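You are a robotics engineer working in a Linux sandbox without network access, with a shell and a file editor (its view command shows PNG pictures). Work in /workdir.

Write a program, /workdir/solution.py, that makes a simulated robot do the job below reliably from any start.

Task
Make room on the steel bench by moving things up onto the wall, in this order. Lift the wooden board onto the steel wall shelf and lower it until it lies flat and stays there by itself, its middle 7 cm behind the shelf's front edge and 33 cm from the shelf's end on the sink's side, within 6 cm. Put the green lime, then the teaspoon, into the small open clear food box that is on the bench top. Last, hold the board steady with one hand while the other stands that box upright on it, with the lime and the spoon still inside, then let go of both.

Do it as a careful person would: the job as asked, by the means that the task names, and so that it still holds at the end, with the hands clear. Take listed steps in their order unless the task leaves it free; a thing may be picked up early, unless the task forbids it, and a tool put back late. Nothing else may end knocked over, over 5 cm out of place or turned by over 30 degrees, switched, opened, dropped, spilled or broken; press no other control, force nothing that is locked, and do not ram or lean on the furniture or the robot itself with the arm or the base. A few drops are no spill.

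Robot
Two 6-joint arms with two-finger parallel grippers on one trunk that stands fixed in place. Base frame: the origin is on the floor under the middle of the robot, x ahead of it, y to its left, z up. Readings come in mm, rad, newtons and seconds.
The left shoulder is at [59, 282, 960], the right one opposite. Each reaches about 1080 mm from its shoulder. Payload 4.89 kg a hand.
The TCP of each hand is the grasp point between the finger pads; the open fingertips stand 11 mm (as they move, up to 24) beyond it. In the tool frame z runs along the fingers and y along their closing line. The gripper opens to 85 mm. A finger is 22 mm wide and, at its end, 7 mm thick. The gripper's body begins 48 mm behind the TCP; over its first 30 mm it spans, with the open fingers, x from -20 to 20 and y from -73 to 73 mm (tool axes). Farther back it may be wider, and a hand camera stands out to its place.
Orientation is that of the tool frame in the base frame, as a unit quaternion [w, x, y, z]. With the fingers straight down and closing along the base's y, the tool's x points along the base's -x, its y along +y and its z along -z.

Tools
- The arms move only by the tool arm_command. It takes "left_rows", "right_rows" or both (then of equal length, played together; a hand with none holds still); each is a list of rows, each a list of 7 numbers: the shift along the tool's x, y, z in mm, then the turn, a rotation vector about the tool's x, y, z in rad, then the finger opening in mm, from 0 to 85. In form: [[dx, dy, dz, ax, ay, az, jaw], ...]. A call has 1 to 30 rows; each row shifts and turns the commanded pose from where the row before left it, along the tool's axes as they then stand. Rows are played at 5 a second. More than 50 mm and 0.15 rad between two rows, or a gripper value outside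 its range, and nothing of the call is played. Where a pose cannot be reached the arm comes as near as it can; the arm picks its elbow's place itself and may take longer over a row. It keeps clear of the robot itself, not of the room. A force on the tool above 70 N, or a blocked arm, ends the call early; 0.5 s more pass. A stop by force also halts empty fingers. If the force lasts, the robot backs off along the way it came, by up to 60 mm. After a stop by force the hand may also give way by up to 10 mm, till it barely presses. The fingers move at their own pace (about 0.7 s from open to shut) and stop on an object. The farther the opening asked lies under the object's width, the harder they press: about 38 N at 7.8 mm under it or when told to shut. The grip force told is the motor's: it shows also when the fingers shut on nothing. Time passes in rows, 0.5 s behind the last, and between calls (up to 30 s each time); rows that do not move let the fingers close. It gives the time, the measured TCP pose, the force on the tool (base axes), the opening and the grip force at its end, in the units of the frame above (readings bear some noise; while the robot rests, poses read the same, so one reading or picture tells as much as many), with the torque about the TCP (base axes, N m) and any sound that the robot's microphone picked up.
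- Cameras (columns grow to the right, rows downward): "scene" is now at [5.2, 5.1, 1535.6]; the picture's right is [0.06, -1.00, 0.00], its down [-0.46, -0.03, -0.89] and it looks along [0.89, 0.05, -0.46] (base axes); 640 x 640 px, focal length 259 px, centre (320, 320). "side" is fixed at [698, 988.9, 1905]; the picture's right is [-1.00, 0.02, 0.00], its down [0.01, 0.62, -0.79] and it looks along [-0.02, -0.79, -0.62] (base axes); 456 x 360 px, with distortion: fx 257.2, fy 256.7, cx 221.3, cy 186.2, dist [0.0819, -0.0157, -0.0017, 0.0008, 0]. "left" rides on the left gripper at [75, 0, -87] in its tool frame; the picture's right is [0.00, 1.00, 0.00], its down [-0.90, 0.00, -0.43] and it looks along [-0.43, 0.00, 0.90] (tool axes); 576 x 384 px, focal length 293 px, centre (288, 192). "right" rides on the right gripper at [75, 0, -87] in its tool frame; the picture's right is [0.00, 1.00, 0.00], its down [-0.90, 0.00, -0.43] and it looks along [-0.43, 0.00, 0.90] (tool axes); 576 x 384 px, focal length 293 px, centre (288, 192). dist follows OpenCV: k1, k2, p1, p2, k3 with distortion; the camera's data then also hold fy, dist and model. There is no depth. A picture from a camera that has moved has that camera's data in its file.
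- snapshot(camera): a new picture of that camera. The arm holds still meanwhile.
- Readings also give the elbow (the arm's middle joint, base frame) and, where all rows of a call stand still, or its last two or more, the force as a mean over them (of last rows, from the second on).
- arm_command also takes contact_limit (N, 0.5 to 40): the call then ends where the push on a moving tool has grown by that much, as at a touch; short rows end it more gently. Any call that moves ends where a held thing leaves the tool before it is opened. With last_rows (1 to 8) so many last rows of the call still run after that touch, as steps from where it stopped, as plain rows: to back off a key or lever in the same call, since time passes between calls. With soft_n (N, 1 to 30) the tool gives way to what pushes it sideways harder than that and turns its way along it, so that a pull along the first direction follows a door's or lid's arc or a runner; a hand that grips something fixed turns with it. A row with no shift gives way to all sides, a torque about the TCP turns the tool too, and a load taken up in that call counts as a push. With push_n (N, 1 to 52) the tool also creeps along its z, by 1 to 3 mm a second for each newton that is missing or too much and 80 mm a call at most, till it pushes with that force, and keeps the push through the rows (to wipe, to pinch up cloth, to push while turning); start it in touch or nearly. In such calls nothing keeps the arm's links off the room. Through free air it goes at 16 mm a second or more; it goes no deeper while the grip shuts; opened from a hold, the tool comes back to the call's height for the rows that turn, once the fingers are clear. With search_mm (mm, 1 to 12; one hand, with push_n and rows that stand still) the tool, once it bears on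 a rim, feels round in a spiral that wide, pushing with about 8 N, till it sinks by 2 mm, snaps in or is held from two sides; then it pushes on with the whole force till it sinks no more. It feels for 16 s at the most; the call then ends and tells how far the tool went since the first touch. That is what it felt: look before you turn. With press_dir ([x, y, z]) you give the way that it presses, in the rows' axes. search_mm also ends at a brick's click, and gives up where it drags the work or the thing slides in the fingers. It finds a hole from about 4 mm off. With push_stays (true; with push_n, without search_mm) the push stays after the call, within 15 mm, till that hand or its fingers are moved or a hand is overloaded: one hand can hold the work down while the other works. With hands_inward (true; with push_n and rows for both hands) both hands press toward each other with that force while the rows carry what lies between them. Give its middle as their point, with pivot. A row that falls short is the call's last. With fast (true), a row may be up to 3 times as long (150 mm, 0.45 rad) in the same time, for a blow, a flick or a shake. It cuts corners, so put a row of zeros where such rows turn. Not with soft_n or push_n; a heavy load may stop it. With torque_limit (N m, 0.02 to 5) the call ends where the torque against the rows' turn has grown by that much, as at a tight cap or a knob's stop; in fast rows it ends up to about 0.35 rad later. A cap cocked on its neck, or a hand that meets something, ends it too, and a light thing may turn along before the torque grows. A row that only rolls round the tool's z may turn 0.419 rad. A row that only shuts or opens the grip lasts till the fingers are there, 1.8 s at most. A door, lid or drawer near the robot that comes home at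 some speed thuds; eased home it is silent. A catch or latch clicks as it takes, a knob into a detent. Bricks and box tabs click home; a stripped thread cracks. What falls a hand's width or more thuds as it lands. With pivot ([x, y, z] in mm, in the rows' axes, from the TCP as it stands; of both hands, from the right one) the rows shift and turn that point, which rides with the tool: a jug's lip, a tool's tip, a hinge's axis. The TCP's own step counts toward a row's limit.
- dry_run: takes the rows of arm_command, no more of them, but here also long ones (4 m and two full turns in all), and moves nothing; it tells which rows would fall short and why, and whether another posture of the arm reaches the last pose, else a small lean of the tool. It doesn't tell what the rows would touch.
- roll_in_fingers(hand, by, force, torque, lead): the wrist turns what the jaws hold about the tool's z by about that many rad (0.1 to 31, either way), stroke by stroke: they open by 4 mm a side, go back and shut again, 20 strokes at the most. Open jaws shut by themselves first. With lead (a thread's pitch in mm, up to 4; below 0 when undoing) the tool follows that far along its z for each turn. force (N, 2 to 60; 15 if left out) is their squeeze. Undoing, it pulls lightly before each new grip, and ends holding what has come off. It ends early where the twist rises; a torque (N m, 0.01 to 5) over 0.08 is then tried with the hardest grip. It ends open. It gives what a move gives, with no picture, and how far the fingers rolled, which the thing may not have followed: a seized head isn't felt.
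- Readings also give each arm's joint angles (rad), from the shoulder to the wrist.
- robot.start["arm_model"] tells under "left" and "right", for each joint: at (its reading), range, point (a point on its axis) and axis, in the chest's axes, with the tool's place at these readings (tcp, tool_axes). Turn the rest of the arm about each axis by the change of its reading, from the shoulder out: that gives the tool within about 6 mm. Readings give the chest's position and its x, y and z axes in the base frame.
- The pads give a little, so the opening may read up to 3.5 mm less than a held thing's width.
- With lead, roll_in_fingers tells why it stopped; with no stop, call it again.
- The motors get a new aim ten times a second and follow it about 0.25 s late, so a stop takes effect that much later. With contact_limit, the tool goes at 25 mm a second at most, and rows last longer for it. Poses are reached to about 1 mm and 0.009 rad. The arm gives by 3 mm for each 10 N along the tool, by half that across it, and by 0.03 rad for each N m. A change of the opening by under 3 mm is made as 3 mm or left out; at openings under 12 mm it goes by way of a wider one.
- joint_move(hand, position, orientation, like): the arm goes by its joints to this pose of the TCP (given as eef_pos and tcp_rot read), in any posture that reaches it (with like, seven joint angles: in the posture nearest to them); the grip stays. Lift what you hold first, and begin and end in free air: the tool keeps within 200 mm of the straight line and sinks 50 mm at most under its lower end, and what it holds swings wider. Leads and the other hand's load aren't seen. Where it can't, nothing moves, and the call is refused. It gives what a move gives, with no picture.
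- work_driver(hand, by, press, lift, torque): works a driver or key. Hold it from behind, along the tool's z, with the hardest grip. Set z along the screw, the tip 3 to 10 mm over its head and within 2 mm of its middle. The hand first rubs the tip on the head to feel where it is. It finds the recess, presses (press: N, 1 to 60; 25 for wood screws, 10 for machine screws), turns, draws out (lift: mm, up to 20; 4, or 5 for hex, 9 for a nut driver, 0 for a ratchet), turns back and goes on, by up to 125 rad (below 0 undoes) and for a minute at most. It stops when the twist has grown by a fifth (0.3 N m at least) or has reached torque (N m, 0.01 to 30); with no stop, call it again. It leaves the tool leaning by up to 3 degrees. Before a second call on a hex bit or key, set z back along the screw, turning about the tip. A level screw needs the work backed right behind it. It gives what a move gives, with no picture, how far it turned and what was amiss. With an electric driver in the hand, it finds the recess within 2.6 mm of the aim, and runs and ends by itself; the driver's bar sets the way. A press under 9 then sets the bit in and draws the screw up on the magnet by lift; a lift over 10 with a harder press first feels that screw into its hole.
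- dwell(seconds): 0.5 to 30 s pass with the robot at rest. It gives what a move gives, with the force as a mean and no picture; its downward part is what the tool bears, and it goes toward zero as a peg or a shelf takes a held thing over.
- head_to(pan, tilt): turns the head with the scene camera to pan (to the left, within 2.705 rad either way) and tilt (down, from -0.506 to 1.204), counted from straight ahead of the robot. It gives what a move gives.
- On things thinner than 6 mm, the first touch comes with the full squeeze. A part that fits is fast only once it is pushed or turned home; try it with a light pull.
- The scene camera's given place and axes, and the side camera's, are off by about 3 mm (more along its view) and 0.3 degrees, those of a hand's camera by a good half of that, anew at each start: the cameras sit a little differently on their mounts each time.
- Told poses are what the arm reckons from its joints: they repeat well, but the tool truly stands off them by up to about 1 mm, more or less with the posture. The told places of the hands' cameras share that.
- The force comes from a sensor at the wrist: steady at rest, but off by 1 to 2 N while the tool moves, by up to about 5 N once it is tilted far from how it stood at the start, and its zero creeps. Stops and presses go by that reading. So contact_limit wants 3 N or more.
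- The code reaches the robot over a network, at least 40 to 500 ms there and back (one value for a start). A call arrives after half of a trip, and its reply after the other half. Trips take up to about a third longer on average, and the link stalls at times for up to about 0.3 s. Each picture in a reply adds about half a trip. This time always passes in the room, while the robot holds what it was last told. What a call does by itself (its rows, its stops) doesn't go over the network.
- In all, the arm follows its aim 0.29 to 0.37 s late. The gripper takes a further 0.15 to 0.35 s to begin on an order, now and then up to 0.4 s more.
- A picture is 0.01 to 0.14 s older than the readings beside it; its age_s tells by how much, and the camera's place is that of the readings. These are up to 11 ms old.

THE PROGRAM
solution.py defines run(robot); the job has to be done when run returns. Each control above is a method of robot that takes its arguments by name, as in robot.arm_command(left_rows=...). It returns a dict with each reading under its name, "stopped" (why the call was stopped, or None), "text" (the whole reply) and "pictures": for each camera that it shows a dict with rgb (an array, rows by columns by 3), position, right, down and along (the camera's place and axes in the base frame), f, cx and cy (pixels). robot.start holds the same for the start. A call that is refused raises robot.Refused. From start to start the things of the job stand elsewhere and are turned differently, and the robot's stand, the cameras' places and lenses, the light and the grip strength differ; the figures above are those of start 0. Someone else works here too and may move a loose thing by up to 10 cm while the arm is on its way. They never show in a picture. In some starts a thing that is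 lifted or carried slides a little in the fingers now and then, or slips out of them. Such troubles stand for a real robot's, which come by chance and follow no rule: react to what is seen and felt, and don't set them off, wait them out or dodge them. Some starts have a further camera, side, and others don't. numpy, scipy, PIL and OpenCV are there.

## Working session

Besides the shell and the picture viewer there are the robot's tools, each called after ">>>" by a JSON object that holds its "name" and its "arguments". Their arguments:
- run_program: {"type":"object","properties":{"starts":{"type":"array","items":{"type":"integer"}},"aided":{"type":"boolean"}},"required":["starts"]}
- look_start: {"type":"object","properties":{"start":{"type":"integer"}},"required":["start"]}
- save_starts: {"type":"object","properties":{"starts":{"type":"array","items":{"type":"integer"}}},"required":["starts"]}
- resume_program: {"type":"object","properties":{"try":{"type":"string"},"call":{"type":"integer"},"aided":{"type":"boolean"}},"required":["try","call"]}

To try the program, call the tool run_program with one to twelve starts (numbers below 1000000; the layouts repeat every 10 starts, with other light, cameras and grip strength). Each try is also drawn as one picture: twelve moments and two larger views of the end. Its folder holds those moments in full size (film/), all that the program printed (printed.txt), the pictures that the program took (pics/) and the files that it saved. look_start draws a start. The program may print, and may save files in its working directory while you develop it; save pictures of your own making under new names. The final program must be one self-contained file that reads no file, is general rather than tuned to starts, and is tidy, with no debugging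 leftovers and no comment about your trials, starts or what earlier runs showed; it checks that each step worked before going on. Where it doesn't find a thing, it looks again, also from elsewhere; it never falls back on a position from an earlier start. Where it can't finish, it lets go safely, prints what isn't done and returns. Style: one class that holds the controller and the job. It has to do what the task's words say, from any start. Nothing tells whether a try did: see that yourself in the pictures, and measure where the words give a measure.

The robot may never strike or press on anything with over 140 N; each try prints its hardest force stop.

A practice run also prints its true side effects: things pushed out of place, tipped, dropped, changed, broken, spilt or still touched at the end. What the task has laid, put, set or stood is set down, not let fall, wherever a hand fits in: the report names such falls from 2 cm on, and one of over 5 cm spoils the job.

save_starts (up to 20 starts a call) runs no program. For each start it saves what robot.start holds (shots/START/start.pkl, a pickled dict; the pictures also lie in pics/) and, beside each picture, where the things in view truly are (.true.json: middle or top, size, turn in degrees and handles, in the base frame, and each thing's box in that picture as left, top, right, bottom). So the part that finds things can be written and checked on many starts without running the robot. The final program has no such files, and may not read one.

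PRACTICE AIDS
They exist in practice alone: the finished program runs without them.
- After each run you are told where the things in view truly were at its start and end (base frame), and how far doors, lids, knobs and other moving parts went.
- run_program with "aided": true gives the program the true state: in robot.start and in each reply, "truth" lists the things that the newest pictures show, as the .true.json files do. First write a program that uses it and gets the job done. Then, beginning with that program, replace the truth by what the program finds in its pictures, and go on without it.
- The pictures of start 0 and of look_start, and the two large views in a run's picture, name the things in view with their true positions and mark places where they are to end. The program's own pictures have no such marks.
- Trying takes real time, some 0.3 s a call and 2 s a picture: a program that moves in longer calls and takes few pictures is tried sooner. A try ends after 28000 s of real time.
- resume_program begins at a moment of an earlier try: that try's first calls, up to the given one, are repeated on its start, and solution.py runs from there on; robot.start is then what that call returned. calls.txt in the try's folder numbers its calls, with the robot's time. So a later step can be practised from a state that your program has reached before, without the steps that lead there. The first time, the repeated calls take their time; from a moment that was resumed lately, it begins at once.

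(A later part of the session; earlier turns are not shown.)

```bash
cd /workdir; cat src/b_grips.py src/bb_vision.py src/c_control.py
```

```text
# ---------------------------------------------------------------- grips: tool poses in a thing's frame, with costs

SPREAD = {"board": 52.0, "lime": OPEN, "spoon": 34.0, "box": 30.0}  # the opening to take a thing with
LOOSE = {"board": 52.0, "lime": 58.0, "spoon": 18.0, "box": 22.0}  # the opening to leave it with
WIDTHS = {"board": (17, 27), "lime": (36, 62), "spoon": (1.5, 26), "box": (-2, 12)}  # as read while it is held
TIP = 0.62  # how far the board is tipped up for the second hand
EASY = 170.0  # the most that a comfortable plan costs
GIVE = {"lime": 0.0, "spoon": 16.0}  # how far a finger may push a thing in the box aside
ABOVE = shift(z=90)  # from where a thing on the bench is approached
CLOSE_ABOVE = shift(z=45)  # from where it gets a last look
BEHIND = shift(z=-65)  # from where an edge of the board is approached, in the tool's frame


def pinches(along, skew, roll, edge):
    """Pinches on the board's faces, over its front edge or its left one."""
    start = shift(-BOARD[0] / 2, along) if edge == "front" else shift(along, BOARD[1] / 2) @ turn(2, -np.pi / 2)
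    return start @ turn(2, skew) @ shift(31 - 11 * np.abs(np.tan(skew)), 0, BOARD[2] / 2) @ LEVEL @ turn(2, roll)


def front_grips():
    along, skew, roll = choices(np.arange(-90, 31, 15), np.arange(-0.75, 0.76, 0.125), (0, np.pi))
    return pinches(along, skew, roll, "front"), 0.3 * np.abs(along + 70) + 25 * skew ** 2


def side_grips(middle):
    along, skew, roll = choices((-30, -15, 0, 10), np.arange(0.1, 0.91, 0.1), (0, np.pi))
    return pinches(middle + along, skew, roll, "left"), 0.3 * np.abs(along) + 25 * np.abs(skew - 0.5)


def lime_grips():
    yaw, lean = choices((-0.25, 0, 0.25, np.pi - 0.25, np.pi, np.pi + 0.25), (-0.6, -0.3, 0, 0.3, 0.6))
    grips = shift(z=29) @ turn(2, yaw) @ turn(1, lean) @ DOWN
    return grips, 30 * np.abs(np.sin(yaw)) + 25 * np.abs(lean)


def spoon_grips():
    """By the neck, the fingertips just over the bench."""
    along, lean, roll, yaw = choices((-8, 8), np.arange(-0.6, 0.61, 0.15), (-0.2, 0, 0.2), (0, np.pi))
    grips = turn(0, roll) @ turn(1, lean) @ turn(2, yaw) @ DOWN
    tips = carried(grips, [(x, y, reach_of_tips(SPREAD["spoon"])) for x in (-11, 11) for y in (-22, 22)])
    grips = shift(along, 0, 1 - tips[..., 2].min(-1)) @ grips @ shift(z=0)
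    grips[:, :2, 3] -= tips[..., :2].mean(-2)
    return grips, 40 * np.abs(lean + 0.1) + 150 * np.abs(roll) + 0.5 * np.abs(along - 8)


def box_grips():
    """On a long wall, one finger inside: the pads slant as the wall does, and the hand leans along it."""
    wall, along, lean, roll = choices((0, np.pi), (-36, -18, 0, 18, 36), np.arange(-1.2, 1.21, 0.15), (0, np.pi))
    grips = turn(2, wall) @ shift(along, BOX[1] / 2 - 3, BOX[2] - 2) @ turn(0, -0.15) @ turn(1, lean) \
        @ turn(2, roll) @ DOWN
    return grips, 0.3 * np.abs(along + 15 * np.sin(-lean)) + 15 * np.abs(lean)


# ---------------------------------------------------------------- pictures

def project(picture, points):
    """The columns, rows and depths of points."""
    offset = points - picture["position"]
    depth = offset @ picture["along"]
    scale = picture["f"] / np.maximum(depth, 1)
    return picture["cx"] + scale * (offset @ picture["right"]), picture["cy"] + scale * (offset @ picture["down"]), depth


def unhidden(picture, balls):
    """A mask of the pixels that the balls don't cover."""
    mask = np.ones(picture["rgb"].shape[:2], np.uint8)
    around = np.array(list(itertools.product((-1, 0, 1), repeat=3)))
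    around = around / np.maximum(np.linalg.norm(around, axis=1, keepdims=True), 1)
    for *centre, radius in balls:
        columns, rows, depths = project(picture, centre + (1.1 * radius + 4) * around)
        if depths.min() > 5:
            cv2.fillConvexPoly(mask, cv2.convexHull(np.c_[columns, rows].astype(np.int32)), 0)
    return mask


class Job:
    """The controller of both arms, and the job. A step that goes wrong raises RuntimeError."""

    def __init__(self, robot):
        self.robot, self.reading = robot, robot.start
        self.aim = {hand: self.pose(hand) for hand in HANDS}  # the commanded poses
        self.jaw = {hand: OPEN for hand in HANDS}
        self.held = {}  # for a hand that holds a thing: its name, and the tool's pose in its frame
        self.place = {}  # the poses of the things of the job, as last seen or left
        self.contents = {}  # the poses, in the box's frame, of the things that are in it
        self.shelf = np.eye(4)  # on the shelf's top at the front corner toward the sink, x toward the wall
        self.bench = None  # the bench top's front corner toward the sink, in the shelf's frame
        self.clutter = None  # for each cell of the map, how far the nearest of the other things is
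        x, _, z = self.aim["right"][:3, 3]
        self.blocks = [((x + 90, -ROOM, 0), (ROOM, ROOM, ROOM)), ((250, -ROOM, 0), (ROOM, ROOM, z - 90))]

    # ------------------------------------------------------------ readings

    def pose(self, hand):
        pose = shift(*self.reading[hand + "_eef_pos"])
        pose[:3, :3] = Rotation.from_quat(np.roll(self.reading[hand + "_tcp_rot"], -1)).as_matrix()
        return pose

    def joints(self, hand):
        return np.delete(self.reading[hand + "_joint angles"], 2)

    def flipped(self, hand):
        return self.joints(hand)[4] < 0

    def width(self, hand):
        return self.reading[hand + "_gripper_width"]

    def force(self, hand):
        return np.array(self.reading[hand + "_wrist_force"])

    def holders(self, name):
        return {hand: grip for hand, (thing, grip) in self.held.items() if thing == name}

    # ------------------------------------------------------------ room to move

    def surroundings(self, balls, skip=None):
        """The gaps between balls and each block of furniture, the clutter and each thing of the job."""
        points = balls[..., :3]
        local = carried(inv(self.shelf), points)
        away = [block_distance(local, *block) for block in self.blocks]
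        away += [thing_distance(name, carried(inv(pose), points))
                 for name, pose in self.place.items() if name != skip]
        away += [thing_distance(name, carried(inv(self.place["box"] @ pose), points)) + GIVE[name]
                 for name, pose in self.contents.items() if skip not in (name, "box")]
        if self.clutter is not None:
            cells = np.moveaxis(local - self.bench - MAP_CORNER, -1, 0) / CELL
            away.append(ndimage.map_coordinates(self.clutter, cells, order=1, mode="nearest"))
        return [(each - balls[..., 3]).min(-1) for each in away]

    def gaps(self, joints, jaw=None, name=None, poses=None, idle=None):
        """All gaps that matter with hands at these joint angles, the named thing moving along at these poses.

        The other arm counts as it stands or, when it is empty, at the idle joint angles.
        """
        possible = np.all([usable(angles) for angles in joints.values()], 0)
        arms = {hand: arm_balls(hand, angles[possible], jaw or self.jaw[hand]) for hand, angles in joints.items()}
        for hand in set(HANDS) - set(joints):
            arms[hand] = arm_balls(hand, self.joints(hand) if idle is None or hand in self.held else idle, OPEN)
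        gaps = [ball_gap(*arms.values()) - ARMS_APART]
        for hand, angles in joints.items():
            trunk, fore, heel, wrist, fingers = (arms[hand][:, part] for part in (TRUNK, FORE, HEEL, HAND, FINGERS))
            tool = np.concatenate([wrist, fingers], 1)
            gaps += [15 + 150 * np.minimum(angles - JOINT_LOW, JOINT_HIGH - angles)[possible].min(-1),
                     ball_gap(tool, np.concatenate([trunk, fore], 1)) - 10, ball_gap(heel, trunk) - 10,
                     body_gap(arms[hand][:, 5:]) - 10]
            gaps += self.surroundings(fingers, name) + self.surroundings(arms[hand][:, :FINGERS.start], name)
        if poses is not None:
            load = carried(poses[possible], thing_balls(name))
            gaps += self.surroundings(load, name) + [body_gap(load)]
            gaps += [ball_gap(load, arms[hand][..., :HAND.start if hand in joints else None, :]) for hand in HANDS]
        result = np.full(possible.shape + (len(gaps),), -np.inf)
        result[possible] = np.stack(gaps, -1)
        return result

    def strain(self, joints, jaw, name=None):
        """How cramped hands are at these joint angles: 0 with room all round, endless where they can't be."""
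        gaps = self.gaps(joints, jaw, name, idle=REST)
        return np.where(gaps.min(-1) > NEAR, (np.clip(FAR - gaps, 0, FAR) ** 2).sum(-1) / FAR, np.inf)

    # ------------------------------------------------------------ moves

    def play(self, ways, **options):
        """Lead hands through equally long lists of poses; tells whether they came to the end."""
        for first in range(0, max(map(len, ways.values())), 30):
            rows = {}
            for hand, way in ways.items():
                poses = np.array([self.aim[hand], *way[first:first + 30]])
                steps = inv(poses[:-1]) @ poses[1:]
                twists = Rotation.from_matrix(steps[:, :3, :3]).as_rotvec()
                rows[hand + "_rows"] = np.c_[steps[:, :3, 3], twists, np.full(len(steps), self.jaw[hand])].tolist()
                self.aim[hand] = poses[-1]
            self.reading = self.robot.arm_command(**rows, **options)
            errors = {hand: mismatch(self.aim[hand], self.pose(hand), 150) for hand in ways}
            short = self.reading["stopped"] or max(errors.values()) > 25
            for hand in ways:
                if short or (errors[hand] > 4 and hand not in self.held):
                    self.aim[hand] = self.pose(hand)
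            if short:
                return False
        return True

    def lead(self, poses_at, pace, **options):
        """Start and end a move gently. poses_at gives the hands' poses at parts of it, from 0 to 1."""
        longest = max(mismatch(way[:-1], way[1:], 330).max() for way in poses_at(np.linspace(0, 1, 41)).values())
        part = np.linspace(0, 1, int(60 * longest / pace) + 3)[1:]
        return self.play(poses_at(part * part * (3 - 2 * part)), **options)

    def glide(self, hand, pose, pace=25, **options):
        start = self.aim[hand]
        return self.lead(lambda part: {hand: between(start, pose, part)}, pace, **options)

    def set_jaw(self, hand, opening):
        if opening != self.jaw[hand]:
            self.jaw[hand] = opening
            self.play({hand: [self.aim[hand]] * 6})

    def travel(self, hand, goal):
        """Take an empty hand round whatever is in the way to these joint angles."""
        for _ in range(3):
            if np.abs(self.joints(hand) - goal).max() < 0.02:
                return
            way = find_way(self.joints(hand), goal, lambda angles: self.gaps({hand: angles}).min(-1),
                           JOINT_SCALE, JOINT_LOW, JOINT_HIGH)
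            if way is None:
                break
            if all(self.swing(hand, a, b) for a, b in zip(way, way[1:])):
                return
        raise RuntimeError(f"the {hand} arm found no way")

    def swing(self, hand, start, end):
        """Move an arm along a straight line of joint angles; tells whether it got there."""
        def by_rows(a, b):
            if not np.array_equal(a, b):
                self.lead(lambda part: {hand: tool_pose(hand, a + part[:, None] * (b - a))}, 45)
            return np.abs(self.joints(hand) - b).max() < 0.15

        line = np.linspace(start, end, 200)
        straight = line[np.abs(line[:, 4]) < STRAIGHT]
        if len(straight) < 2:
            return by_rows(start, end)
        if not by_rows(start, straight[0]):
            return False
        pose = tool_pose(hand, straight[-1])
        self.reading = self.robot.joint_move(
            hand=hand, position=pose[:3, 3].tolist(), like=np.insert(straight[-1], 2, 0).tolist(),
            orientation=np.roll(Rotation.from_matrix(pose[:3, :3]).as_quat(), 1).tolist())
        self.aim[hand] = self.pose(hand) if self.reading["stopped"] else pose
        return np.abs(self.joints(hand) - straight[-1]).max() < 0.15 and by_rows(straight[-1], end)

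    def reach(self, hand, pose, flipped):
        self.travel(hand, joints_for(hand, pose, flipped))
        self.glide(hand, pose)

    def move_held(self, name, poses_at, pace, **options):
        """Move a held thing through the poses that poses_at gives at parts of the move."""
        grips = self.holders(name)
        arrived = self.lead(lambda part: {hand: poses_at(part) @ grips[hand] for hand in grips}, pace, **options)
        self.place[name] = next(self.aim[hand] @ inv(grips[hand]) for hand in grips)
        return arrived

    def shove(self, name, pose, pace=15, **options):
        start = self.place[name]
        return self.move_held(name, lambda part: between(start, pose, part), pace, **options)

    def carry(self, name, goal, tilt=(0, 0)):
        """Carry a held thing round whatever is in the way; tilt bounds the rise of its long axis."""
        grips = self.holders(name)

        def room_at(states):
            poses = posed(states)
            joints = {hand: joints_for(hand, poses @ grips[hand], self.flipped(hand)) for hand in grips}
            return self.gaps(joints, 22, name, poses).min(-1)

        start, end = state_of(self.place[name]), state_of(goal)
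        end[3] = start[3] + wrapped(end[3] - start[3])
        low, high = [-ROOM] * 4 + [tilt[0]], [ROOM] * 4 + [tilt[1]]
        for yaw in (end[3], end[3] - 2 * np.pi * np.sign(end[3] - start[3])):
            way = find_way(start, np.r_[end[:3], yaw, end[4]], room_at, np.array([1, 1, 1, 300, 300]), low, high)
            if way is not None:
                break
        else:
            raise RuntimeError(f"there is no way to carry the {name}")
        for a, b in zip(way, way[1:]):
            if not self.move_held(name, lambda part: posed(a + part[:, None] * (b - a)), 30):
                raise RuntimeError(f"the {name} was not carried all the way")
```

```bash
cd /workdir; cat src/d_look.py src/e_job.py
```

```text
    # ------------------------------------------------------------ looking

    def snap(self, camera):
        """A new picture, with a mask of the pixels that the arms leave free."""
        picture = self.robot.snapshot(camera=camera)["pictures"][camera]
        arms = [arm_balls(hand, self.joints(hand), np.clip(self.width(hand), 0, OPEN)) for hand in HANDS]
        return dict(picture, free=unhidden(picture, np.vstack(arms)))

    def head_view(self, point):
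        x, y, z = point - HEAD
        self.reading = self.robot.head_to(pan=np.arctan2(y, x), tilt=np.clip(np.arctan2(-z, np.hypot(x, y)), -0.4, 1.1))
        return self.snap("scene")

    def hand_view(self, point, distance, lean=0.1, yaw=0.0):
        """A list with a picture of a point from above, looking toward yaw by lean; empty if no hand gets there."""
        turned, leaning, farther = choices(np.arange(-1.5, 1.6, 0.25), (-0.3, -0.15, 0, 0.15, 0.3, 0.5), (0.8, 1, 1.2))
        poses = shift(*point) @ turn(2, yaw + turned) @ turn(1, -lean - leaning) @ DOWN \
            @ shift(*(-CAMERA - np.outer(farther * distance, SIGHT)).T)
        costs = 30 * np.abs(turned) + 80 * np.abs(leaning) + 80 * np.abs(farther - 1)
        totals = np.array([costs + self.strain({hand: joints_for(hand, poses)}, OPEN) + 500 * (hand in self.held)
                           - 0.05 * SIDE[hand] * poses[:, 1, 3] for hand in HANDS])
        which, best = np.unravel_index(totals.argmin(), totals.shape)
        if totals[which, best] > 150:
            return []
        hand = HANDS[which]
        self.rest(OTHER[hand])
        self.set_jaw(hand, OPEN)
        try:
            self.travel(hand, joints_for(hand, poses[best]))
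        except RuntimeError:
            return []
        return [self.snap(hand)]

    def on_bench(self, x, y, z=0.0):
        """The pose at this depth behind the bench's front edge, this far along the shelf and this high."""
        return self.shelf @ shift(self.bench[0] + x, y, self.bench[2] + z)

    def sweep(self, depth=130):
        """Pictures from above, all along the bench."""
        return [picture for y in np.linspace(0, SHELF[1], 5)
                for picture in self.hand_view(self.on_bench(depth, y)[:3, 3], 390)]

    def furnish(self):
        """Set the blocks that stand for the wall, the shelf, its brackets and load, and the bench."""
        depth, length = SHELF
        self.blocks = [((depth - 10, -ROOM, -ROOM), (ROOM, ROOM, ROOM)),
                       ((0, 0, -SHELF_LIP), (depth, length, 0)),
                       ((0.4 * depth, 0, -0.6 * depth), (depth, length, 0)),
                       ((20, GOAL[1] + 290, 0), (depth, length, 130)),
                       ((self.bench[0], -ROOM, -ROOM), (ROOM, ROOM, self.bench[2]))]

    def survey(self):
        """Find the furniture, the things of the job and whatever else stands on the bench."""
        self.rest(*HANDS)
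        for y, z in ((0, 1150), (-250, 1250), (250, 1250), (0, 900)):
            pictures = [self.head_view(np.array([700, y, z]))]
            shelf, board = self.find_shelf(pictures[0]), self.find_board(pictures)
            if shelf is not None and board is not None:
                break
        else:
            raise RuntimeError("the shelf or the board isn't to be seen")
        self.shelf, self.bench = shelf, self.find_bench(pictures, shelf, board)
        self.furnish()
        self.blocks += [((-60, -ROOM, -ROOM), (ROOM, ROOM, 0)),
                        ((self.bench[0] + 40, -ROOM, -ROOM), (ROOM, ROOM, self.bench[2] + 120))]
        pictures += self.sweep()
        for y, yaw in ((950, -0.5), (900, 0), (850, 0.6), (550, 0.3), (450, -0.4), (100, 0.3), (0, -0.3)):
            pictures += self.hand_view(self.on_bench(350, y, 170)[:3, 3], 450, 0.85, yaw)
        self.place["board"] = self.find_board(pictures, board)
        self.bench = self.find_bench(pictures, shelf, self.place["board"])
        for name in ("box", "lime", "spoon"):
            self.locate(name, pictures)
        self.clutter = self.map_clutter(pictures)
        self.furnish()

    def see(self, name, pictures, near=None):
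        """Take a thing's place from the pictures, if they show it; with near, only about that pose."""
        pose = self.find_board(pictures, near) if name == "board" else self.find(name, pictures, near)
        if pose is not None:
            self.place[name] = pose
        return pose is not None

    def locate(self, name, pictures=()):
        """Find a thing on the bench: in these pictures, else from above its last place, else anywhere."""
        if pictures and self.see(name, pictures):
            return
        last = self.place.get(name)
        if last is not None:
            pictures = self.hand_view(last[:3, 3], 300) + self.hand_view(last[:3, 3], 330, 0.3, 0.6)
            if pictures and self.see(name, pictures, last):
                return
        for depth in (130, 330, 60):
            if self.see(name, self.sweep(depth) + [self.head_view(self.on_bench(250, SHELF[1] / 2)[:3, 3])]):
                return
        raise RuntimeError(f"the {name} isn't to be seen on the bench")

    def see_board(self, hand=None):
        """Look at the board from the head and, if given, from a hand as it stands."""
        last = self.place["board"]
        pictures = [self.head_view(last[:3, 3])] + ([self.snap(hand)] if hand else [])
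        if not self.see("board", pictures, last) and not self.see("board", pictures):
            raise RuntimeError("the board isn't to be seen")

    def see_inside(self, name, hand):
        """Whether the lime or the spoon is in the box, seen from this hand or else from right above."""
        for look in (lambda: [self.snap(hand)], lambda: self.hand_view(self.place["box"][:3, 3], 260),
                     lambda: self.hand_view(self.place["box"][:3, 3], 260, 0.1, 1.0)):
            pictures = look()
            if pictures and self.see("box", pictures, self.place["box"]):
                pose = self.find_inside(name, pictures)
                if pose is not None:
                    self.contents[name] = inv(self.place["box"]) @ pose
                    self.place.pop(name, None)
                    return True
        return False

    # ------------------------------------------------------------ taking and leaving

    def close(self, hand, name):
        self.set_jaw(hand, 0.0)
        self.held[hand] = name, inv(self.place[name]) @ self.aim[hand]
        self.check_hold(name)

    def check_hold(self, name):
        for hand in self.holders(name):
            if not WIDTHS[name][0] < self.width(hand) < WIDTHS[name][1]:
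                raise RuntimeError(f"the {hand} hand doesn't hold the {name}")

    def release(self, hand):
        """Open the fingers and draw them clear of what they held."""
        name, _ = self.held.pop(hand)
        self.set_jaw(hand, LOOSE[name])
        self.withdraw(hand, name)

    def withdraw(self, hand, name):
        start = self.aim[hand]
        ways = np.array([start @ BEHIND] if name == "board" else
                        [ABOVE @ start, start @ BEHIND, shift(z=40) @ start @ BEHIND, shift(z=45) @ start])
        strain = self.strain({hand: joints_for(hand, ways, self.flipped(hand))}, self.jaw[hand], name)
        self.glide(hand, ways[np.argmin(strain + 10 * np.arange(len(ways)))], 20)

    def rest(self, *hands):
        for hand in hands:
            if hand not in self.held:
                self.travel(hand, REST)

    def visit(self, hand, poses, flipped, jaw, name=None):
        """The strain of coming down to these tool poses."""
        return sum(self.strain({hand: joints_for(hand, step @ poses, flipped)}, jaw, name)
                   for step in (np.eye(4), shift(z=40)))

    def plan(self, name, grips, grip_costs, goals, goal_costs, hands=HANDS):
        """The cost, hand, wrist posture, grip and goal of the easiest way to move a thing."""
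        best = (np.inf, None, None, None, None)
        for hand, flipped in itertools.product(hands, (False, True)):
            poses = self.place[name] @ grips
            taking = grip_costs + 25 * flipped + self.visit(hand, poses, flipped, SPREAD[name])
            taking += self.strain({hand: joints_for(hand, ABOVE @ poses, flipped)}, SPREAD[name])
            start, end = joints_for(hand, poses, flipped), joints_for(hand, goals[:, None] @ grips, flipped)
            turning = 4 * (end[..., 5] - start[:, 5]) ** 2
            least = taking + goal_costs[:, None] + np.where(usable(end), np.nan_to_num(turning), np.inf)
            for batch in np.array_split(np.argsort(least, None), 1 + least.size // 400):
                goal, grip = np.unravel_index(batch, least.shape)
                if not least[goal[0], grip[0]] < 0.8 * best[0]:
                    break
                total = least[goal, grip] + self.visit(hand, goals[goal] @ grips[grip], flipped, LOOSE[name], name)
                k = total.argmin()
                if total[k] < best[0]:
                    best = total[k], hand, flipped, grips[grip[k]], goals[goal[k]]
        return best

    def take(self, name, planner):
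        """Pick a thing up as the planner says, planning anew when it turns out to lie elsewhere."""
        for _ in range(4):
            cost, hand, flipped, grip, goal = planner()
            if not np.isfinite(cost):
                raise RuntimeError(f"no hand can take the {name} where it has to go")
            self.rest(OTHER[hand])
            self.set_jaw(hand, SPREAD[name])
            expected = self.place[name]
            self.reach(hand, ABOVE @ expected @ grip, flipped)
            self.glide(hand, CLOSE_ABOVE @ expected @ grip, 12, contact_limit=8)
            if self.see(name, [self.snap(hand)], expected) and mismatch(expected, self.place[name], 60) < 15:
                pose = self.place[name] @ grip
                self.glide(hand, CLOSE_ABOVE @ pose)
                if self.glide(hand, shift(z=6 * (name == "spoon")) @ pose, 10, contact_limit=6):
                    break
            self.glide(hand, ABOVE @ expected @ grip)
            self.locate(name)
        else:
            raise RuntimeError(f"the fingers didn't get round the {name}")
        if name == "spoon":
            self.feel_bench(hand)
        self.close(hand, name)
        self.shove(name, shift(z=25) @ self.place[name], 8)
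        self.check_hold(name)
        return hand, goal

    def feel_bench(self, hand):
        """Lower the open fingers until they are just over the bench."""
        free = self.force(hand)[2]
        self.glide(hand, shift(z=-14) @ self.aim[hand], 1.2, contact_limit=3)
        pressed = max(self.force(hand)[2] - free, 0)
        self.glide(hand, shift(z=1.5 + 0.1 * pressed) @ self.aim[hand])

    def set_down(self, name, goal, reserve=0.0):
        """Carry a held thing to its goal, and lower it by the reserve farther until it bears."""
        tilt = sorted((state_of(self.place[name])[4], state_of(goal)[4]))
        self.carry(name, shift(z=25 if reserve else BOX[2]) @ goal, tilt)
        self.check_hold(name)
        self.shove(name, shift(z=8) @ goal, 8, contact_limit=6) and \
            self.shove(name, shift(z=-reserve) @ goal, 2, contact_limit=3)
        self.place[name] = goal

    # ------------------------------------------------------------ the board

    def board_goal(self):
        return self.shelf @ shift(*GOAL)

    def plan_pinch(self, hand, grips, costs, stops, partner=None):
        """The grip and wrist posture that suit all these poses of the board, beside the partner's joint angles."""
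        poses = stops[:, None] @ grips
        poses = np.concatenate([poses, poses[[0, -1]] @ BEHIND])
        totals = []
        for flipped in (False, True):
            joints = {hand: joints_for(hand, poses, flipped)}
            if partner is not None:
                joints[OTHER[hand]] = np.broadcast_to(partner[[*range(len(stops)), 0, -1], None], joints[hand].shape)
            totals.append(costs + 25 * flipped + self.strain(joints, SPREAD["board"], "board").sum(0))
        flipped, best = np.unravel_index(np.argmin(totals), (2, len(grips)))
        if not np.isfinite(totals[flipped][best]):
            raise RuntimeError(f"the {hand} hand can't get at the board")
        return grips[best], bool(flipped)

    def pinch(self, hand, grip, flipped):
        self.set_jaw(hand, SPREAD["board"])
        expected = self.place["board"]
        self.reach(hand, expected @ grip @ BEHIND, flipped)
        self.see_board(hand)
        if mismatch(expected, self.place["board"], 180) > 20:
            raise RuntimeError("the board isn't where it was")
        pose = self.place["board"] @ grip
        self.glide(hand, pose @ BEHIND)
        if not self.glide(hand, pose, 12, contact_limit=10):
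            self.withdraw(hand, "board")
            raise RuntimeError("the fingers met something on their way to the board")
        self.close(hand, "board")

    def lift_board(self):
        """One hand tips the board up so that the other can get under its side; both lift it to the shelf."""
        def tipped(flat, part):
            return flat @ shift(BOARD[0] / 2) @ turn(1, TIP * part) @ shift(-BOARD[0] / 2)

        goal = self.board_goal()
        before = goal @ shift(-GOAL[0] - BOARD[0] / 2 - 25, 0, 30)
        resting = goal @ shift(-GOAL[0] - 55)
        stops = np.array([self.place["board"], tipped(self.place["board"], 1), before, resting, goal])
        front, front_flipped = self.plan_pinch("right", *front_grips(), stops)
        partner = joints_for("right", stops[1:4] @ front, front_flipped)
        side, side_flipped = self.plan_pinch("left", *side_grips(25), stops[1:4], partner)

        self.pinch("right", front, front_flipped)
        flat = self.place["board"]
        if not self.move_held("board", lambda part: tipped(flat, part), 14):
            raise RuntimeError("the board could not be tipped up")
        self.check_hold("board")
        self.pinch("left", side, side_flipped)
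        self.shove("board", shift(-15, 0, 35) @ self.place["board"], 10)
        self.check_hold("board")
        self.carry("board", before, (-TIP, 0.3))
        self.check_hold("board")
        self.shove("board", shift(z=25) @ resting, 20)
        self.shove("board", shift(z=-12) @ resting, 2, contact_limit=4)
        self.release("left")
        self.slide_board("right")

    def slide_board(self, hand):
        """With the board's far end on the shelf, bring it to its goal and lower the held front edge."""
        def raised(pose, height):
            return pose @ shift(BOARD[0] / 2) @ turn(1, height / BOARD[0]) @ shift(-BOARD[0] / 2)

        goal = self.board_goal()
        self.shove("board", raised(goal, 6), 15)
        self.shove("board", goal, 2, contact_limit=4)
        self.release(hand)

    # ------------------------------------------------------------ the lime, the spoon and the box

    def places_in_box(self, name):
        """Poses in which to let go of the lime or the spoon, and their costs."""
        if name == "lime":
            along, yaw, lift = choices((-24, -12, 12, 24), np.pi / 2 * np.array([-1.15, -1, -0.85, 0.85, 1, 1.15]),
                                       (0, 8))
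            poses = shift(along, 0, 3 + lift) @ turn(2, yaw)
            away = np.sign(self.place["box"][:2, 0] @ (self.place["box"][:2, 3] - ARM_BASE[:2]))
            return self.place["box"] @ poses, 2 * (24 - away * along) + 2 * lift
        end, yaw, slope, along, across, height = choices(
            (0, np.pi), (-0.2, 0, 0.2), (0.25, 0.4, 0.55, 0.7), (45, 60), (-10, 0, 10), (4, 10, 16))
        poses = self.place["box"] @ turn(2, end) @ shift(along, across, height) @ turn(2, yaw) @ turn(1, slope) \
            @ shift(-SPOON[0] / 2, 0, -5)
        gaps = np.stack(self.surroundings(carried(poses, thing_balls("spoon")), "spoon"), -1)
        costs = 2 * (poses[:, 2, 3] - self.place["box"][2, 3]) + 4 * np.clip(6 - gaps[:, len(self.blocks):], 0, 6).sum(-1)
        costs[gaps.min(-1) < -1] = np.inf
        few = np.argsort(costs)[:80]
        return poses[few], costs[few]

    def plan_put(self, name):
        return self.plan(name, *(lime_grips() if name == "lime" else spoon_grips()), *self.places_in_box(name))

    def put_in_box(self, name):
        hand, goal = self.take(name, lambda: self.plan_put(name))
        self.set_down(name, goal)
        self.release(hand)
        if not self.see_inside(name, hand):
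            raise RuntimeError(f"the {name} isn't in the box")

    def plan_stand(self):
        x, y, yaw = choices((-85, -60, -35), (-40, -15), np.arange(-np.pi, np.pi, np.pi / 8))
        goals = self.place["board"] @ shift(x, y, BOARD[2]) @ turn(2, yaw)
        costs = 0.4 * np.abs(x + 35) + 0.2 * np.abs(y) + 10 * np.abs(np.sin(yaw))
        return self.plan("box", *box_grips(), goals, costs, ["right"])

    def handy(self, box, things):
        """Whether these things can be put in, and the box then be lifted to the board, from this place."""
        kept, self.place["box"] = self.place["box"], box
        easy = abs(box[1, 3]) < 130 and self.plan_stand()[0] < EASY and all(self.plan_put(name)[0] < 2 * EASY for name in things)
        self.place["box"] = kept
        return easy

    def fetch_box(self, things):
        """Stand the box on a free part of the bench between the arms."""
        x, y, yaw = choices(np.arange(130, 340, 40), np.arange(-120, 121, 40), np.arange(-np.pi / 2, 1.5, np.pi / 6))
        spots = self.on_bench(x, y - self.shelf[1, 3]) @ turn(2, yaw)
        gaps = np.stack(self.surroundings(carried(spots, thing_balls("box")), "box")[len(self.blocks):], -1)
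        costs = 2 * np.clip(90 - gaps.min(-1), 0, None) + np.hypot(spots[:, 0, 3] - 520, spots[:, 1, 3]) / 2 \
            + 30 * np.abs(yaw - 0.5)
        spot = next((spots[k] for k in np.argsort(costs)[:12] if self.handy(spots[k], things)), spots[costs.argmin()])
        goals = np.array([spot, spot @ turn(2, np.pi)])
        hand, goal = self.take("box", lambda: self.plan("box", *box_grips(), goals, np.zeros(2)))
        self.set_down("box", goal, 12)
        self.release(hand)

    def stand_box(self):
        cost, _, flipped, grip, goal = self.plan_stand()
        if not np.isfinite(cost):
            raise RuntimeError("the box can't be lifted to the board from where it stands")
        partner = joints_for("right", np.array([self.place["box"], goal]) @ grip, flipped)
        self.rest("right")
        self.pinch("left", *self.plan_pinch("left", *side_grips(-130), np.array([self.place["board"]] * 2), partner))
        _, goal = self.take("box", self.plan_stand)
        self.set_down("box", goal, 12)
        self.release("right")
        self.release("left")

    # ------------------------------------------------------------ the job

    def run(self):
        self.survey()
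        self.rest(*HANDS)
        self.lift_board()
        self.rest(*HANDS)
        self.see_board()
        if not self.handy(self.place["box"], ("lime", "spoon")):
            self.fetch_box(("lime", "spoon"))
        self.put_in_box("lime")
        self.put_in_box("spoon")
        self.stand_box()
        self.snap("right")
        self.rest(*HANDS)
        self.see_board()


def run(robot):
    Job(robot).run()
```

```bash
cd /workdir; cat dev/aided.py dev/build.py dev/lg dev/fakes; cat dev/fake.py
```

```text
# ======== dev only
import time as _time, traceback as _tb
_LOG = []
def log(*a):
    _LOG.append(' '.join(str(np.round(x, 2)) if isinstance(x, (np.ndarray, float)) else str(x) for x in a))
    open('log.txt', 'w').write('\n'.join(_LOG) + '\n')
np.set_printoptions(suppress=True, linewidth=200)
TRUE = {'board': 'wooden board', 'lime': 'lime', 'box': 'food box', 'spoon': 'teaspoon'}
SIZE = {'board': BOARD, 'lime': LIME, 'box': BOX, 'spoon': SPOON}

def true_clutter(sx, sy):
    g = np.indices(MAP_CELLS).reshape(3, -1).T * CELL + MAP_CORNER + [sx - 300, sy - 600, 900]
    def cyl(x, y, r, z0, z1): return (np.hypot(g[:, 0] - sx - x, g[:, 1] - sy - y) < r) & (g[:, 2] > z0) & (g[:, 2] < z1)
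    m = cyl(48, 450, 88, 900, 1050) | cyl(48, 450, 74, 1050, 1282) | cyl(48, 345, 15, 1110, 1240) | cyl(48, 370, 15, 1110, 1240) | cyl(72, 70, 65, 900, 985) | cyl(75, 125, 25, 985, 1069) | cyl(178, -100, 22, 900, 1080) | cyl(150, -330, 70, 900, 920)
    return ndimage.distance_transform_edt(~m.reshape(MAP_CELLS)) * CELL - CELL / 2

class Traced(Job):
    def state(self, hand):
        r = self.reading
        return f"{hand} p{np.round(r[hand+'_eef_pos'])} q{self.joints(hand).round(2)} F{r[hand+'_wrist_force']} M{r[hand+'_moment']} w{r[hand+'_gripper_width']} g{r[hand+'_grasp_force']}"
    def play(self, ways, **o):
        ok = super().play(ways, **o)
        snd = [l for l in self.reading.get('text', '').split('\n') if 'sound' in l.lower() or 'hear' in l.lower()]
        log(f"   t{self.reading['clock']} n{max(map(len, ways.values()))} {'' if ok else 'SHORT'} {self.reading['stopped'] or ''} {snd or ''}", ' | '.join(self.state(h) for h in ways))
        return ok
    def plan(self, name, *a, **k):
        t = _time.process_time(); b = super().plan(name, *a, **k)
        log(' plan', name, float(b[0]), b[1], b[2], *(() if b[3] is None else ('grip', b[3][:3, 3], 'z', b[3][:3, 2], 'x', b[3][:3, 0], 'goal', state_of(b[4]))), 'cpu', _time.process_time() - t)
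        return b
    def plan_pinch(self, hand, *a, **k):
        g, f = super().plan_pinch(hand, *a, **k); log(' pinch', hand, f, g[:3, 3], 'z', g[:3, 2], 'x', g[:3, 0]); return g, f
    def swing(self, hand, a, b):
        ok = super().swing(hand, a, b)
        if not ok: log(' SWING MISSED', a, b, self.joints(hand), self.reading.get('text', '')[:400])
        return ok
def _traced(n):
    f = getattr(Job, n)
    def g(self, *a, **k):
        log(n, *[x if isinstance(x, str) else state_of(x) for x in a if isinstance(x, str) or getattr(x, 'shape', 0) == (4, 4)])
        return f(self, *a, **k)
    setattr(Traced, n, g)
for _n in 'lift_board slide_board put_in_box fetch_box stand_box release close carry set_down take pinch feel_bench'.split():
    if hasattr(Job, _n): _traced(_n)

class Recorded(Traced):
    """keeps every picture with its context, for work on the vision"""
    shots = []
    def snap(self, camera):
        r = self.robot.snapshot(camera=camera); keep = self.robot.snapshot; self.robot.snapshot = lambda camera: r
        try: p = super().snap(camera)
        finally: self.robot.snapshot = keep
        import inspect
        p.update(truth={t['name']: t for t in r.get('truth', [])}, camera=camera, by=[f.function for f in inspect.stack()[1:9] if f.function not in ('g', '<lambda>')], place=dict(self.place), held={h: v[0] for h, v in self.held.items()}, clock=self.reading['clock'], inside=list(self.contents),
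                 arms={h: (self.joints(h), self.width(h)) for h in HANDS})
        self.shots.append(p)
        return p
    def run(self):
        try: super().run()
        finally:
            import pickle; pickle.dump(self.shots, open('shots.pkl', 'wb'))

class Aided(Recorded):
    def true_pose(self, name, pictures):
        t = next((p['truth'][TRUE[name]] for p in pictures[::-1] if TRUE[name] in p['truth']), None)
        if t is None: log(' not seen', name); return None
        yaw = np.radians(t['yaw'])
        if name != 'spoon':
            ref = state_of(self.place[name])[3] if name in self.place else 0
            yaw = ref + wrapped(yaw - ref, np.pi)
        log(' truth', name, t['centre'], t['yaw'], t['tilt'], t['foot_top_z'])
        rise = -np.radians(t['tilt']) if name == 'board' and t['tilt'] > 5 else 0
        return posed([*t['centre'], yaw, rise]) @ shift(z=-SIZE[name][2] / 2)
    def find_shelf(self, picture):
        x, y, z = picture['truth']['wall shelf top']['top']; return shift(x - 146, y - 500, z)
    def find_bench(self, pictures, shelf, board): return np.array([-300, -100, -510.])
    def find_board(self, pictures, near=None): return self.true_pose('board', pictures)
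    def find(self, name, pictures, near=None): return self.true_pose(name, pictures)
    def find_inside(self, name, pictures):
        p = self.true_pose(name, pictures)
        return p if p is not None and outside_rim((inv(self.place['box']) @ p)[:3, 3]) < 0 else None
    def map_clutter(self, pictures): return true_clutter(self.shelf[0, 3], self.shelf[1, 3] + 500)

def run(robot):
    try: DEV(robot).run()
    except Exception:
        log(_tb.format_exc()); print(_tb.format_exc()[-150:])
import sys,glob
mode=sys.argv[1]
s=''.join(open(f).read() for f in sorted(glob.glob('/workdir/src/*.py')))
if mode!='final': s+=open('/workdir/dev/aided.py').read()+f'\nDEV = {mode}\n'
open(sys.argv[2] if len(sys.argv)>2 else '/workdir/solution.py','w').write(s)
#!/bin/bash
# compact view of a run's log
sed 's/right/R/g; s/left/L/g; s/\. / /g; s/  */ /g; s/: the force on the tool changed.*as the tool got/ CONTACT/; s/ q\[[^]]*\]//g' "$@" | cut -c1-260
#!/bin/bash
cd /workdir; export OMP_NUM_THREADS=1
python dev/fake.py 0 1 2 3 4 > /tmp/o1.txt 2>&1 & python dev/fake.py 5 6 7 8 9 > /tmp/o2.txt 2>&1; wait; cat /tmp/o1.txt /tmp/o2.txt
"""Kinematic stand-in for the robot, to try the planners offline."""
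import sys,pickle,os,subprocess,time
os.chdir('/workdir'); subprocess.run([sys.executable,'dev/build.py','Aided',f'/tmp/fk{os.getpid()}.py'])
exec(open(f'/tmp/fk{os.getpid()}.py').read())
class Fake:
    class Refused(Exception): pass
    def __init__(s,n,jitter=None):
        d=pickle.load(open(f'/workdir/shots/{n}/start.pkl','rb')); s.r={k:v for k,v in d.items() if k!='pictures'}
        s.truth=list(pickle.load(open(f'/workdir/runs/006_start{100+n%10}/data.pkl','rb'))['truth'].values())
        s.r['truth']=s.truth; s.start=dict(s.r); s.q={h:np.delete(d[h+'_joint angles'],2) for h in HANDS}; s.T={h:tool_pose(h,s.q[h]) for h in HANDS}; s.job=None
    def arm_command(s,contact_limit=None,**rows):
        for k,R in rows.items():
            h=k.split('_')[0]; assert len(R)<=30
            for r in R:
                assert np.linalg.norm(r[:3])<=50 and np.linalg.norm(r[3:6])<=0.15,r
                st=shift(*r[:3]); st[:3,:3]=Rotation.from_rotvec(r[3:6]).as_matrix(); s.T[h]=s.T[h]@st
                globals()["STRAIGHT"]=0; c=[joints_for(h,s.T[h],f) for f in (False,True)]; globals()["STRAIGHT"]=0.22; q=min(c,key=lambda q:np.nan_to_num(np.abs(q-s.q[h]).max(),nan=9))
                if not np.abs(q-s.q[h]).max()<0.45: log('JUMP',h,q,s.q[h])
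                s.q[h]=q
            s.r[h+'_eef_pos']=s.T[h][:3,3].round(1).tolist(); s.r[h+'_tcp_rot']=np.roll(Rotation.from_matrix(s.T[h][:3,:3]).as_quat(),1).round(4).tolist()
            s.r[h+'_joint angles']=np.insert(s.q[h],2,0).tolist(); s.r[h+'_gripper_width']=r[6]
        s.r['clock']=round(s.r['clock']+0.2*len(R)+0.7,1)
        return dict(s.r)
    def joint_move(s,hand,position,orientation,like):
        s.q[hand]=np.delete(like,2); s.T[hand]=tool_pose(hand,s.q[hand]); s.r[hand+'_eef_pos']=position; s.r[hand+'_tcp_rot']=orientation; s.r[hand+'_joint angles']=like
        return dict(s.r)
    def head_to(s,pan,tilt): return dict(s.r)
class Off(Aided):
    def check_hold(s,n): pass
    def run(s): Job.run(s)
    def snap(s,c): log('view',c,s.pose(c)[:3,3] if c!='scene' else '', s.pose(c)[:3,2] if c!='scene' else ''); return {'truth':{t['name']:t for t in s.robot.truth}}
    def true_pose(s,n,p): return s.place[n] if n in s.place else super().true_pose(n,p)
    def survey(s):
        super().survey()
        if SEED:
            rng=np.random.default_rng(SEED)
            for n in ('lime','spoon','box'):
                for _ in range(50):
                    p=shift(*rng.uniform(-70,70,2))@s.place[n]@turn(2,rng.uniform(-3,3))
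                    g=np.array(s.surroundings(carried(p,thing_balls(n)),n)[len(s.blocks):])
                    loc=(inv(s.shelf)@p)[:2,3]
                    if g.min()>25 and loc[0]>-230 and -50<loc[1]<1030: s.place[n]=p; break
if __name__=='__main__':
    os.makedirs(f'/tmp/fake/{os.getpid()}',exist_ok=True); os.chdir(f'/tmp/fake/{os.getpid()}')
    SEED=int(os.environ.get('SEED',0))
    for n in map(int,sys.argv[1:]):
        _LOG.clear(); t=time.time(); r=Fake(n); j=Off(r)
        try: j.run(); res='ok'
        except RuntimeError as e: res='FAIL '+str(e)
        os.replace('log.txt',f'../log{n}.txt')
        print(n,res,'clock',r.r['clock'],'cpu',round(time.time()-t,1),'fetch' if 'fetch_box' in _LOG else '', 'views',sum(l.startswith('view') for l in _LOG),'jumps',sum('JUMP' in l for l in _LOG),'missed',sum('MISSED' in l for l in _LOG),flush=True)
```

```bash
cd /workdir; for s in 111 114; do echo == $s; dev/lg runs/013_start$s/log.txt | tail -22 | cut -c1-420; done; grep -n "SWING" -A3 runs/013_start111/log.txt | head -20 | cut -c1-700
```

```text
== 111
 try: super().run()
 ~~~~~~~~~~~^^
 File "solution.py", line 930, in run
 self.lift_board()
 ~~~~~~~~~~~~~~~^^
 File "solution.py", line 986, in g
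 return f(self, *a, **k)
 File "solution.py", line 832, in lift_board
 self.pinch("R", front, front_flipped)
 ~~~~~~~~~~^^^^^^^^^^^^^^^^^^^^^^^^^^^^^^^
 File "solution.py", line 986, in g
 return f(self, *a, **k)
 File "solution.py", line 808, in pinch
 self.reach(hand, expected @ grip @ BEHIND, flipped)
 ~~~~~~~~~~^^^^^^^^^^^^^^^^^^^^^^^^^^^^^^^^^^^^^^^^^
 File "solution.py", line 535, in reach
 self.travel(hand, joints_for(hand, pose, flipped))
 ~~~~~~~~~~~^^^^^^^^^^^^^^^^^^^^^^^^^^^^^^^^^^^^^^^
 File "solution.py", line 512, in travel
 raise RuntimeError(f"the {hand} arm found no way")
RuntimeError: the R arm found no way

== 114
 try: super().run()
 ~~~~~~~~~~~^^
 File "solution.py", line 930, in run
 self.lift_board()
 ~~~~~~~~~~~~~~~^^
 File "solution.py", line 986, in g
 return f(self, *a, **k)
 File "solution.py", line 832, in lift_board
 self.pinch("R", front, front_flipped)
 ~~~~~~~~~~^^^^^^^^^^^^^^^^^^^^^^^^^^^^^^^
 File "solution.py", line 986, in g
 return f(self, *a, **k)
 File "solution.py", line 808, in pinch
 self.reach(hand, expected @ grip @ BEHIND, flipped)
 ~~~~~~~~~~^^^^^^^^^^^^^^^^^^^^^^^^^^^^^^^^^^^^^^^^^
 File "solution.py", line 535, in reach
 self.travel(hand, joints_for(hand, pose, flipped))
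 ~~~~~~~~~~~^^^^^^^^^^^^^^^^^^^^^^^^^^^^^^^^^^^^^^^
 File "solution.py", line 512, in travel
 raise RuntimeError(f"the {hand} arm found no way")
RuntimeError: the R arm found no way

32: SWING MISSED [ 1.34 -0.25  2.25  0.4  -2.49  2.56] [ 1.41  0.11  2.7   1.24 -2.86 -1.57] [ 1.4   0.03  2.58  1.03 -2.77 -0.54] clock: 110.8
33-left_eef_pos: [357.2, 512.5, 1242.1]
34-left_tcp_rot: [-0.001, -0.367, 0.93, -0.002]
35-left_wrist_force: [0.4, -0.5, 0.0]
--
45: SWING MISSED [ 1.4   0.03  2.58  1.03 -2.77 -0.54] [ 1.43 -0.    2.63  1.01 -2.68 -1.11] [ 1.4   0.03  2.58  1.03 -2.77 -0.54] clock: 112.3
46-left_eef_pos: [357.1, 512.6, 1242.1]
47-left_tcp_rot: [-0.001, -0.367, 0.93, -0.002]
48-left_wrist_force: [0.4, -0.4, 0.0]
--
58: SWING MISSED [ 1.4   0.03  2.58  1.03 -2.77 -0.54] [ 1.43 -0.    2.63  1.01 -2.68 -1.11] [ 1.4   0.03  2.58  1.03 -2.77 -0.54] clock: 113.8
59-left_eef_pos: [357.1, 512.5, 1242.1]
60-left_tcp_rot: [-0.001, -0.367, 0.93, -0.002]
61-left_wrist_force: [0.3, -0.6, -0.1]
```

```bash
cd /workdir; echo == 112; dev/lg runs/013_start112/log.txt | tail -32 | cut -c1-260; echo == 118; dev/lg runs/013_start118/log.txt | grep -A28 "put_in_box lime" | cut -c1-220
```

```text
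== 112
 pinch L False [ 9.11 111.29 11 ] z [ 0.72 -0.7 0 ] x [ 0.7 0.72 -0 ]
pinch R [-155.18 -20.23 11 -1.2 0 ]
 t83.2 n6 R p[ 357 -512 1243.] F[-0.2, -0.3, 0.8] M[0.03, -0.02, 0.01] w52.4 g0.0
 t92.4 n26 R p[ 383 -37 1274.] F[-3.8, -1.7, 2.0] M[-0.3, -0.19, -0.67] w52.4 g0.0
 t102.1 n35 R p[ 120 -93 1189.] F[-4.7, 0.4, 0.4] M[-0.05, 0.42, -0.28] w52.4 g0.0
 t105.6 n18 SHORT R p[ 141 -130 940.] F[-2.8, 0.0, -1.7] M[0.05, -0.17, -0.26] w52.4 g0.1
 t106.7 n5 SHORT R p[ 141 -131 940.] F[-2.9, 0.1, -1.9] M[0.07, -0.19, -0.28] w52.4 g0.1
 truth board [360.0, -117.0, 911.0] 180.0 0 [900.0, 922.0]
 t109.3 n5 SHORT R p[ 141 -131 940.] F[-2.7, 0.0, -1.8] M[0.06, -0.19, -0.27] w52.4 g0.2
 t112.5 n12 SHORT stopped in row 9 (R hand) CONTACT R p[ 187 -135 920.] F[-2.7, -0.9, -1.2] M[0.04, -0.17, -0.14] w52.4 g0.2
 t114.0 n6 SHORT R p[ 154 -148 918.] F[-2.8, -0.7, -2.1] M[0.08, -0.25, -0.18] w52.4 g0.0
Traceback (most recent call last):
 File "solution.py", line 1030, in run
 try: DEV(robot).run()
 ~~~~~~~~~~~~~~^^
 File "solution.py", line 1004, in run
 try: super().run()
 ~~~~~~~~~~~^^
 File "solution.py", line 930, in run
 self.lift_board()
 ~~~~~~~~~~~~~~~^^
 File "solution.py", line 986, in g
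 return f(self, *a, **k)
 File "solution.py", line 832, in lift_board
 self.pinch("R", front, front_flipped)
 ~~~~~~~~~~^^^^^^^^^^^^^^^^^^^^^^^^^^^^^^^
 File "solution.py", line 986, in g
 return f(self, *a, **k)
 File "solution.py", line 816, in pinch
 raise RuntimeError("the fingers met something on their way to the board")
RuntimeError: the fingers met something on their way to the board

== 118
put_in_box lime
take lime
 plan lime 66.37 R False grip [ 0 0 29.] z [-0 0 -1.] x [ 1 -0 -0.] goal [540.78 12 911 1.86 0 ] cpu 0.33
 t287.7 n18 L p[ 519 283 1056.] F[-1.3, -0.9, -1.7] M[0.09, -0.05, -0.06] w21.9 g0.0
 t290.6 n9 L p[ 483 419 1111.] F[-0.9, -0.7, -1.0] M[0.1, -0.05, -0.05] w21.9 g0.0
 t297.3 n28 L p[ 357 512 1245.] F[0.3, 0.6, -0.6] M[-0.1, 0.07, 0.02] w21.9 g0.0
 t300.2 n6 R p[ 356 -513 1243.] F[0.4, 0.6, -1.1] M[-0.07, 0.05, -0.01] w85.3 g0.0
 t307.4 n30 R p[ 448 -448 1019.] F[0.3, -0.2, -0.2] M[0.04, 0.03, -0.01] w85.3 g0.1
 t308.9 n2 R p[ 448 -448 1019.] F[0.3, 0.0, -0.3] M[0.01, 0.03, -0.01] w85.3 g0.1
 t312.0 n7 R p[ 448 -448 973.] F[0.4, 0.6, -0.7] M[-0.08, 0.06, -0.01] w85.3 g0.1
 truth lime [448.0, -447.0, 923.0] -2.0 0 [900.0, 946.0]
 t314.2 n2 R p[ 448 -448 973.] F[0.2, 0.6, -0.4] M[-0.08, 0.02, 0.0] w85.3 g0.1
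 t317.4 n8 R p[ 448 -448 929.] F[0.6, 0.2, -0.4] M[-0.03, 0.08, -0.01] w85.3 g0.0
close R lime
 t320.5 n6 R p[ 448 -448 930.] F[0.1, 0.6, 2.1] M[-0.05, 0.06, -0.02] w41.3 g38.1
 t322.8 n6 R p[ 448 -448 954.] F[0.3, 0.6, -1.8] M[-0.08, 0.03, -0.03] w40.8 g37.7
set_down lime [540.78 12 911 1.86 0 ]
carry lime [540.78 12 972 1.86 0 ]
 t332.6 n35 R p[ 501 -51 1029.] F[0.3, 0.0, -2.1] M[0.0, 0.02, -0.02] w40.8 g38.0
 t335.3 n8 R p[541 10 999.] F[0.3, -0.2, -1.2] M[0.03, 0.02, -0.01] w40.8 g37.8
 t339.0 n11 R p[541 11 946.] F[0.3, 0.2, -1.3] M[-0.02, 0.03, -0.01] w40.8 g37.1
 t341.7 n8 R p[541 10 938.] F[0.1, 0.3, -1.3] M[-0.04, 0.01, 0.0] w40.8 g37.3
release R
 t344.4 n6 R p[541 10 938.] F[0.1, 0.2, -0.5] M[-0.02, 0.01, -0.01] w58.3 g0.0
 t347.2 n8 R p[ 541 11 1028.] F[0.6, 0.6, -1.2] M[-0.08, 0.09, -0.02] w58.3 g0.0
 truth box [522.0, 0.0, 930.0] -149.0 0 [900.0, 961.0]
 truth lime [541.0, 11.0, 927.0] 106.0 0 [904.0, 950.0]
put_in_box spoon
take spoon
```

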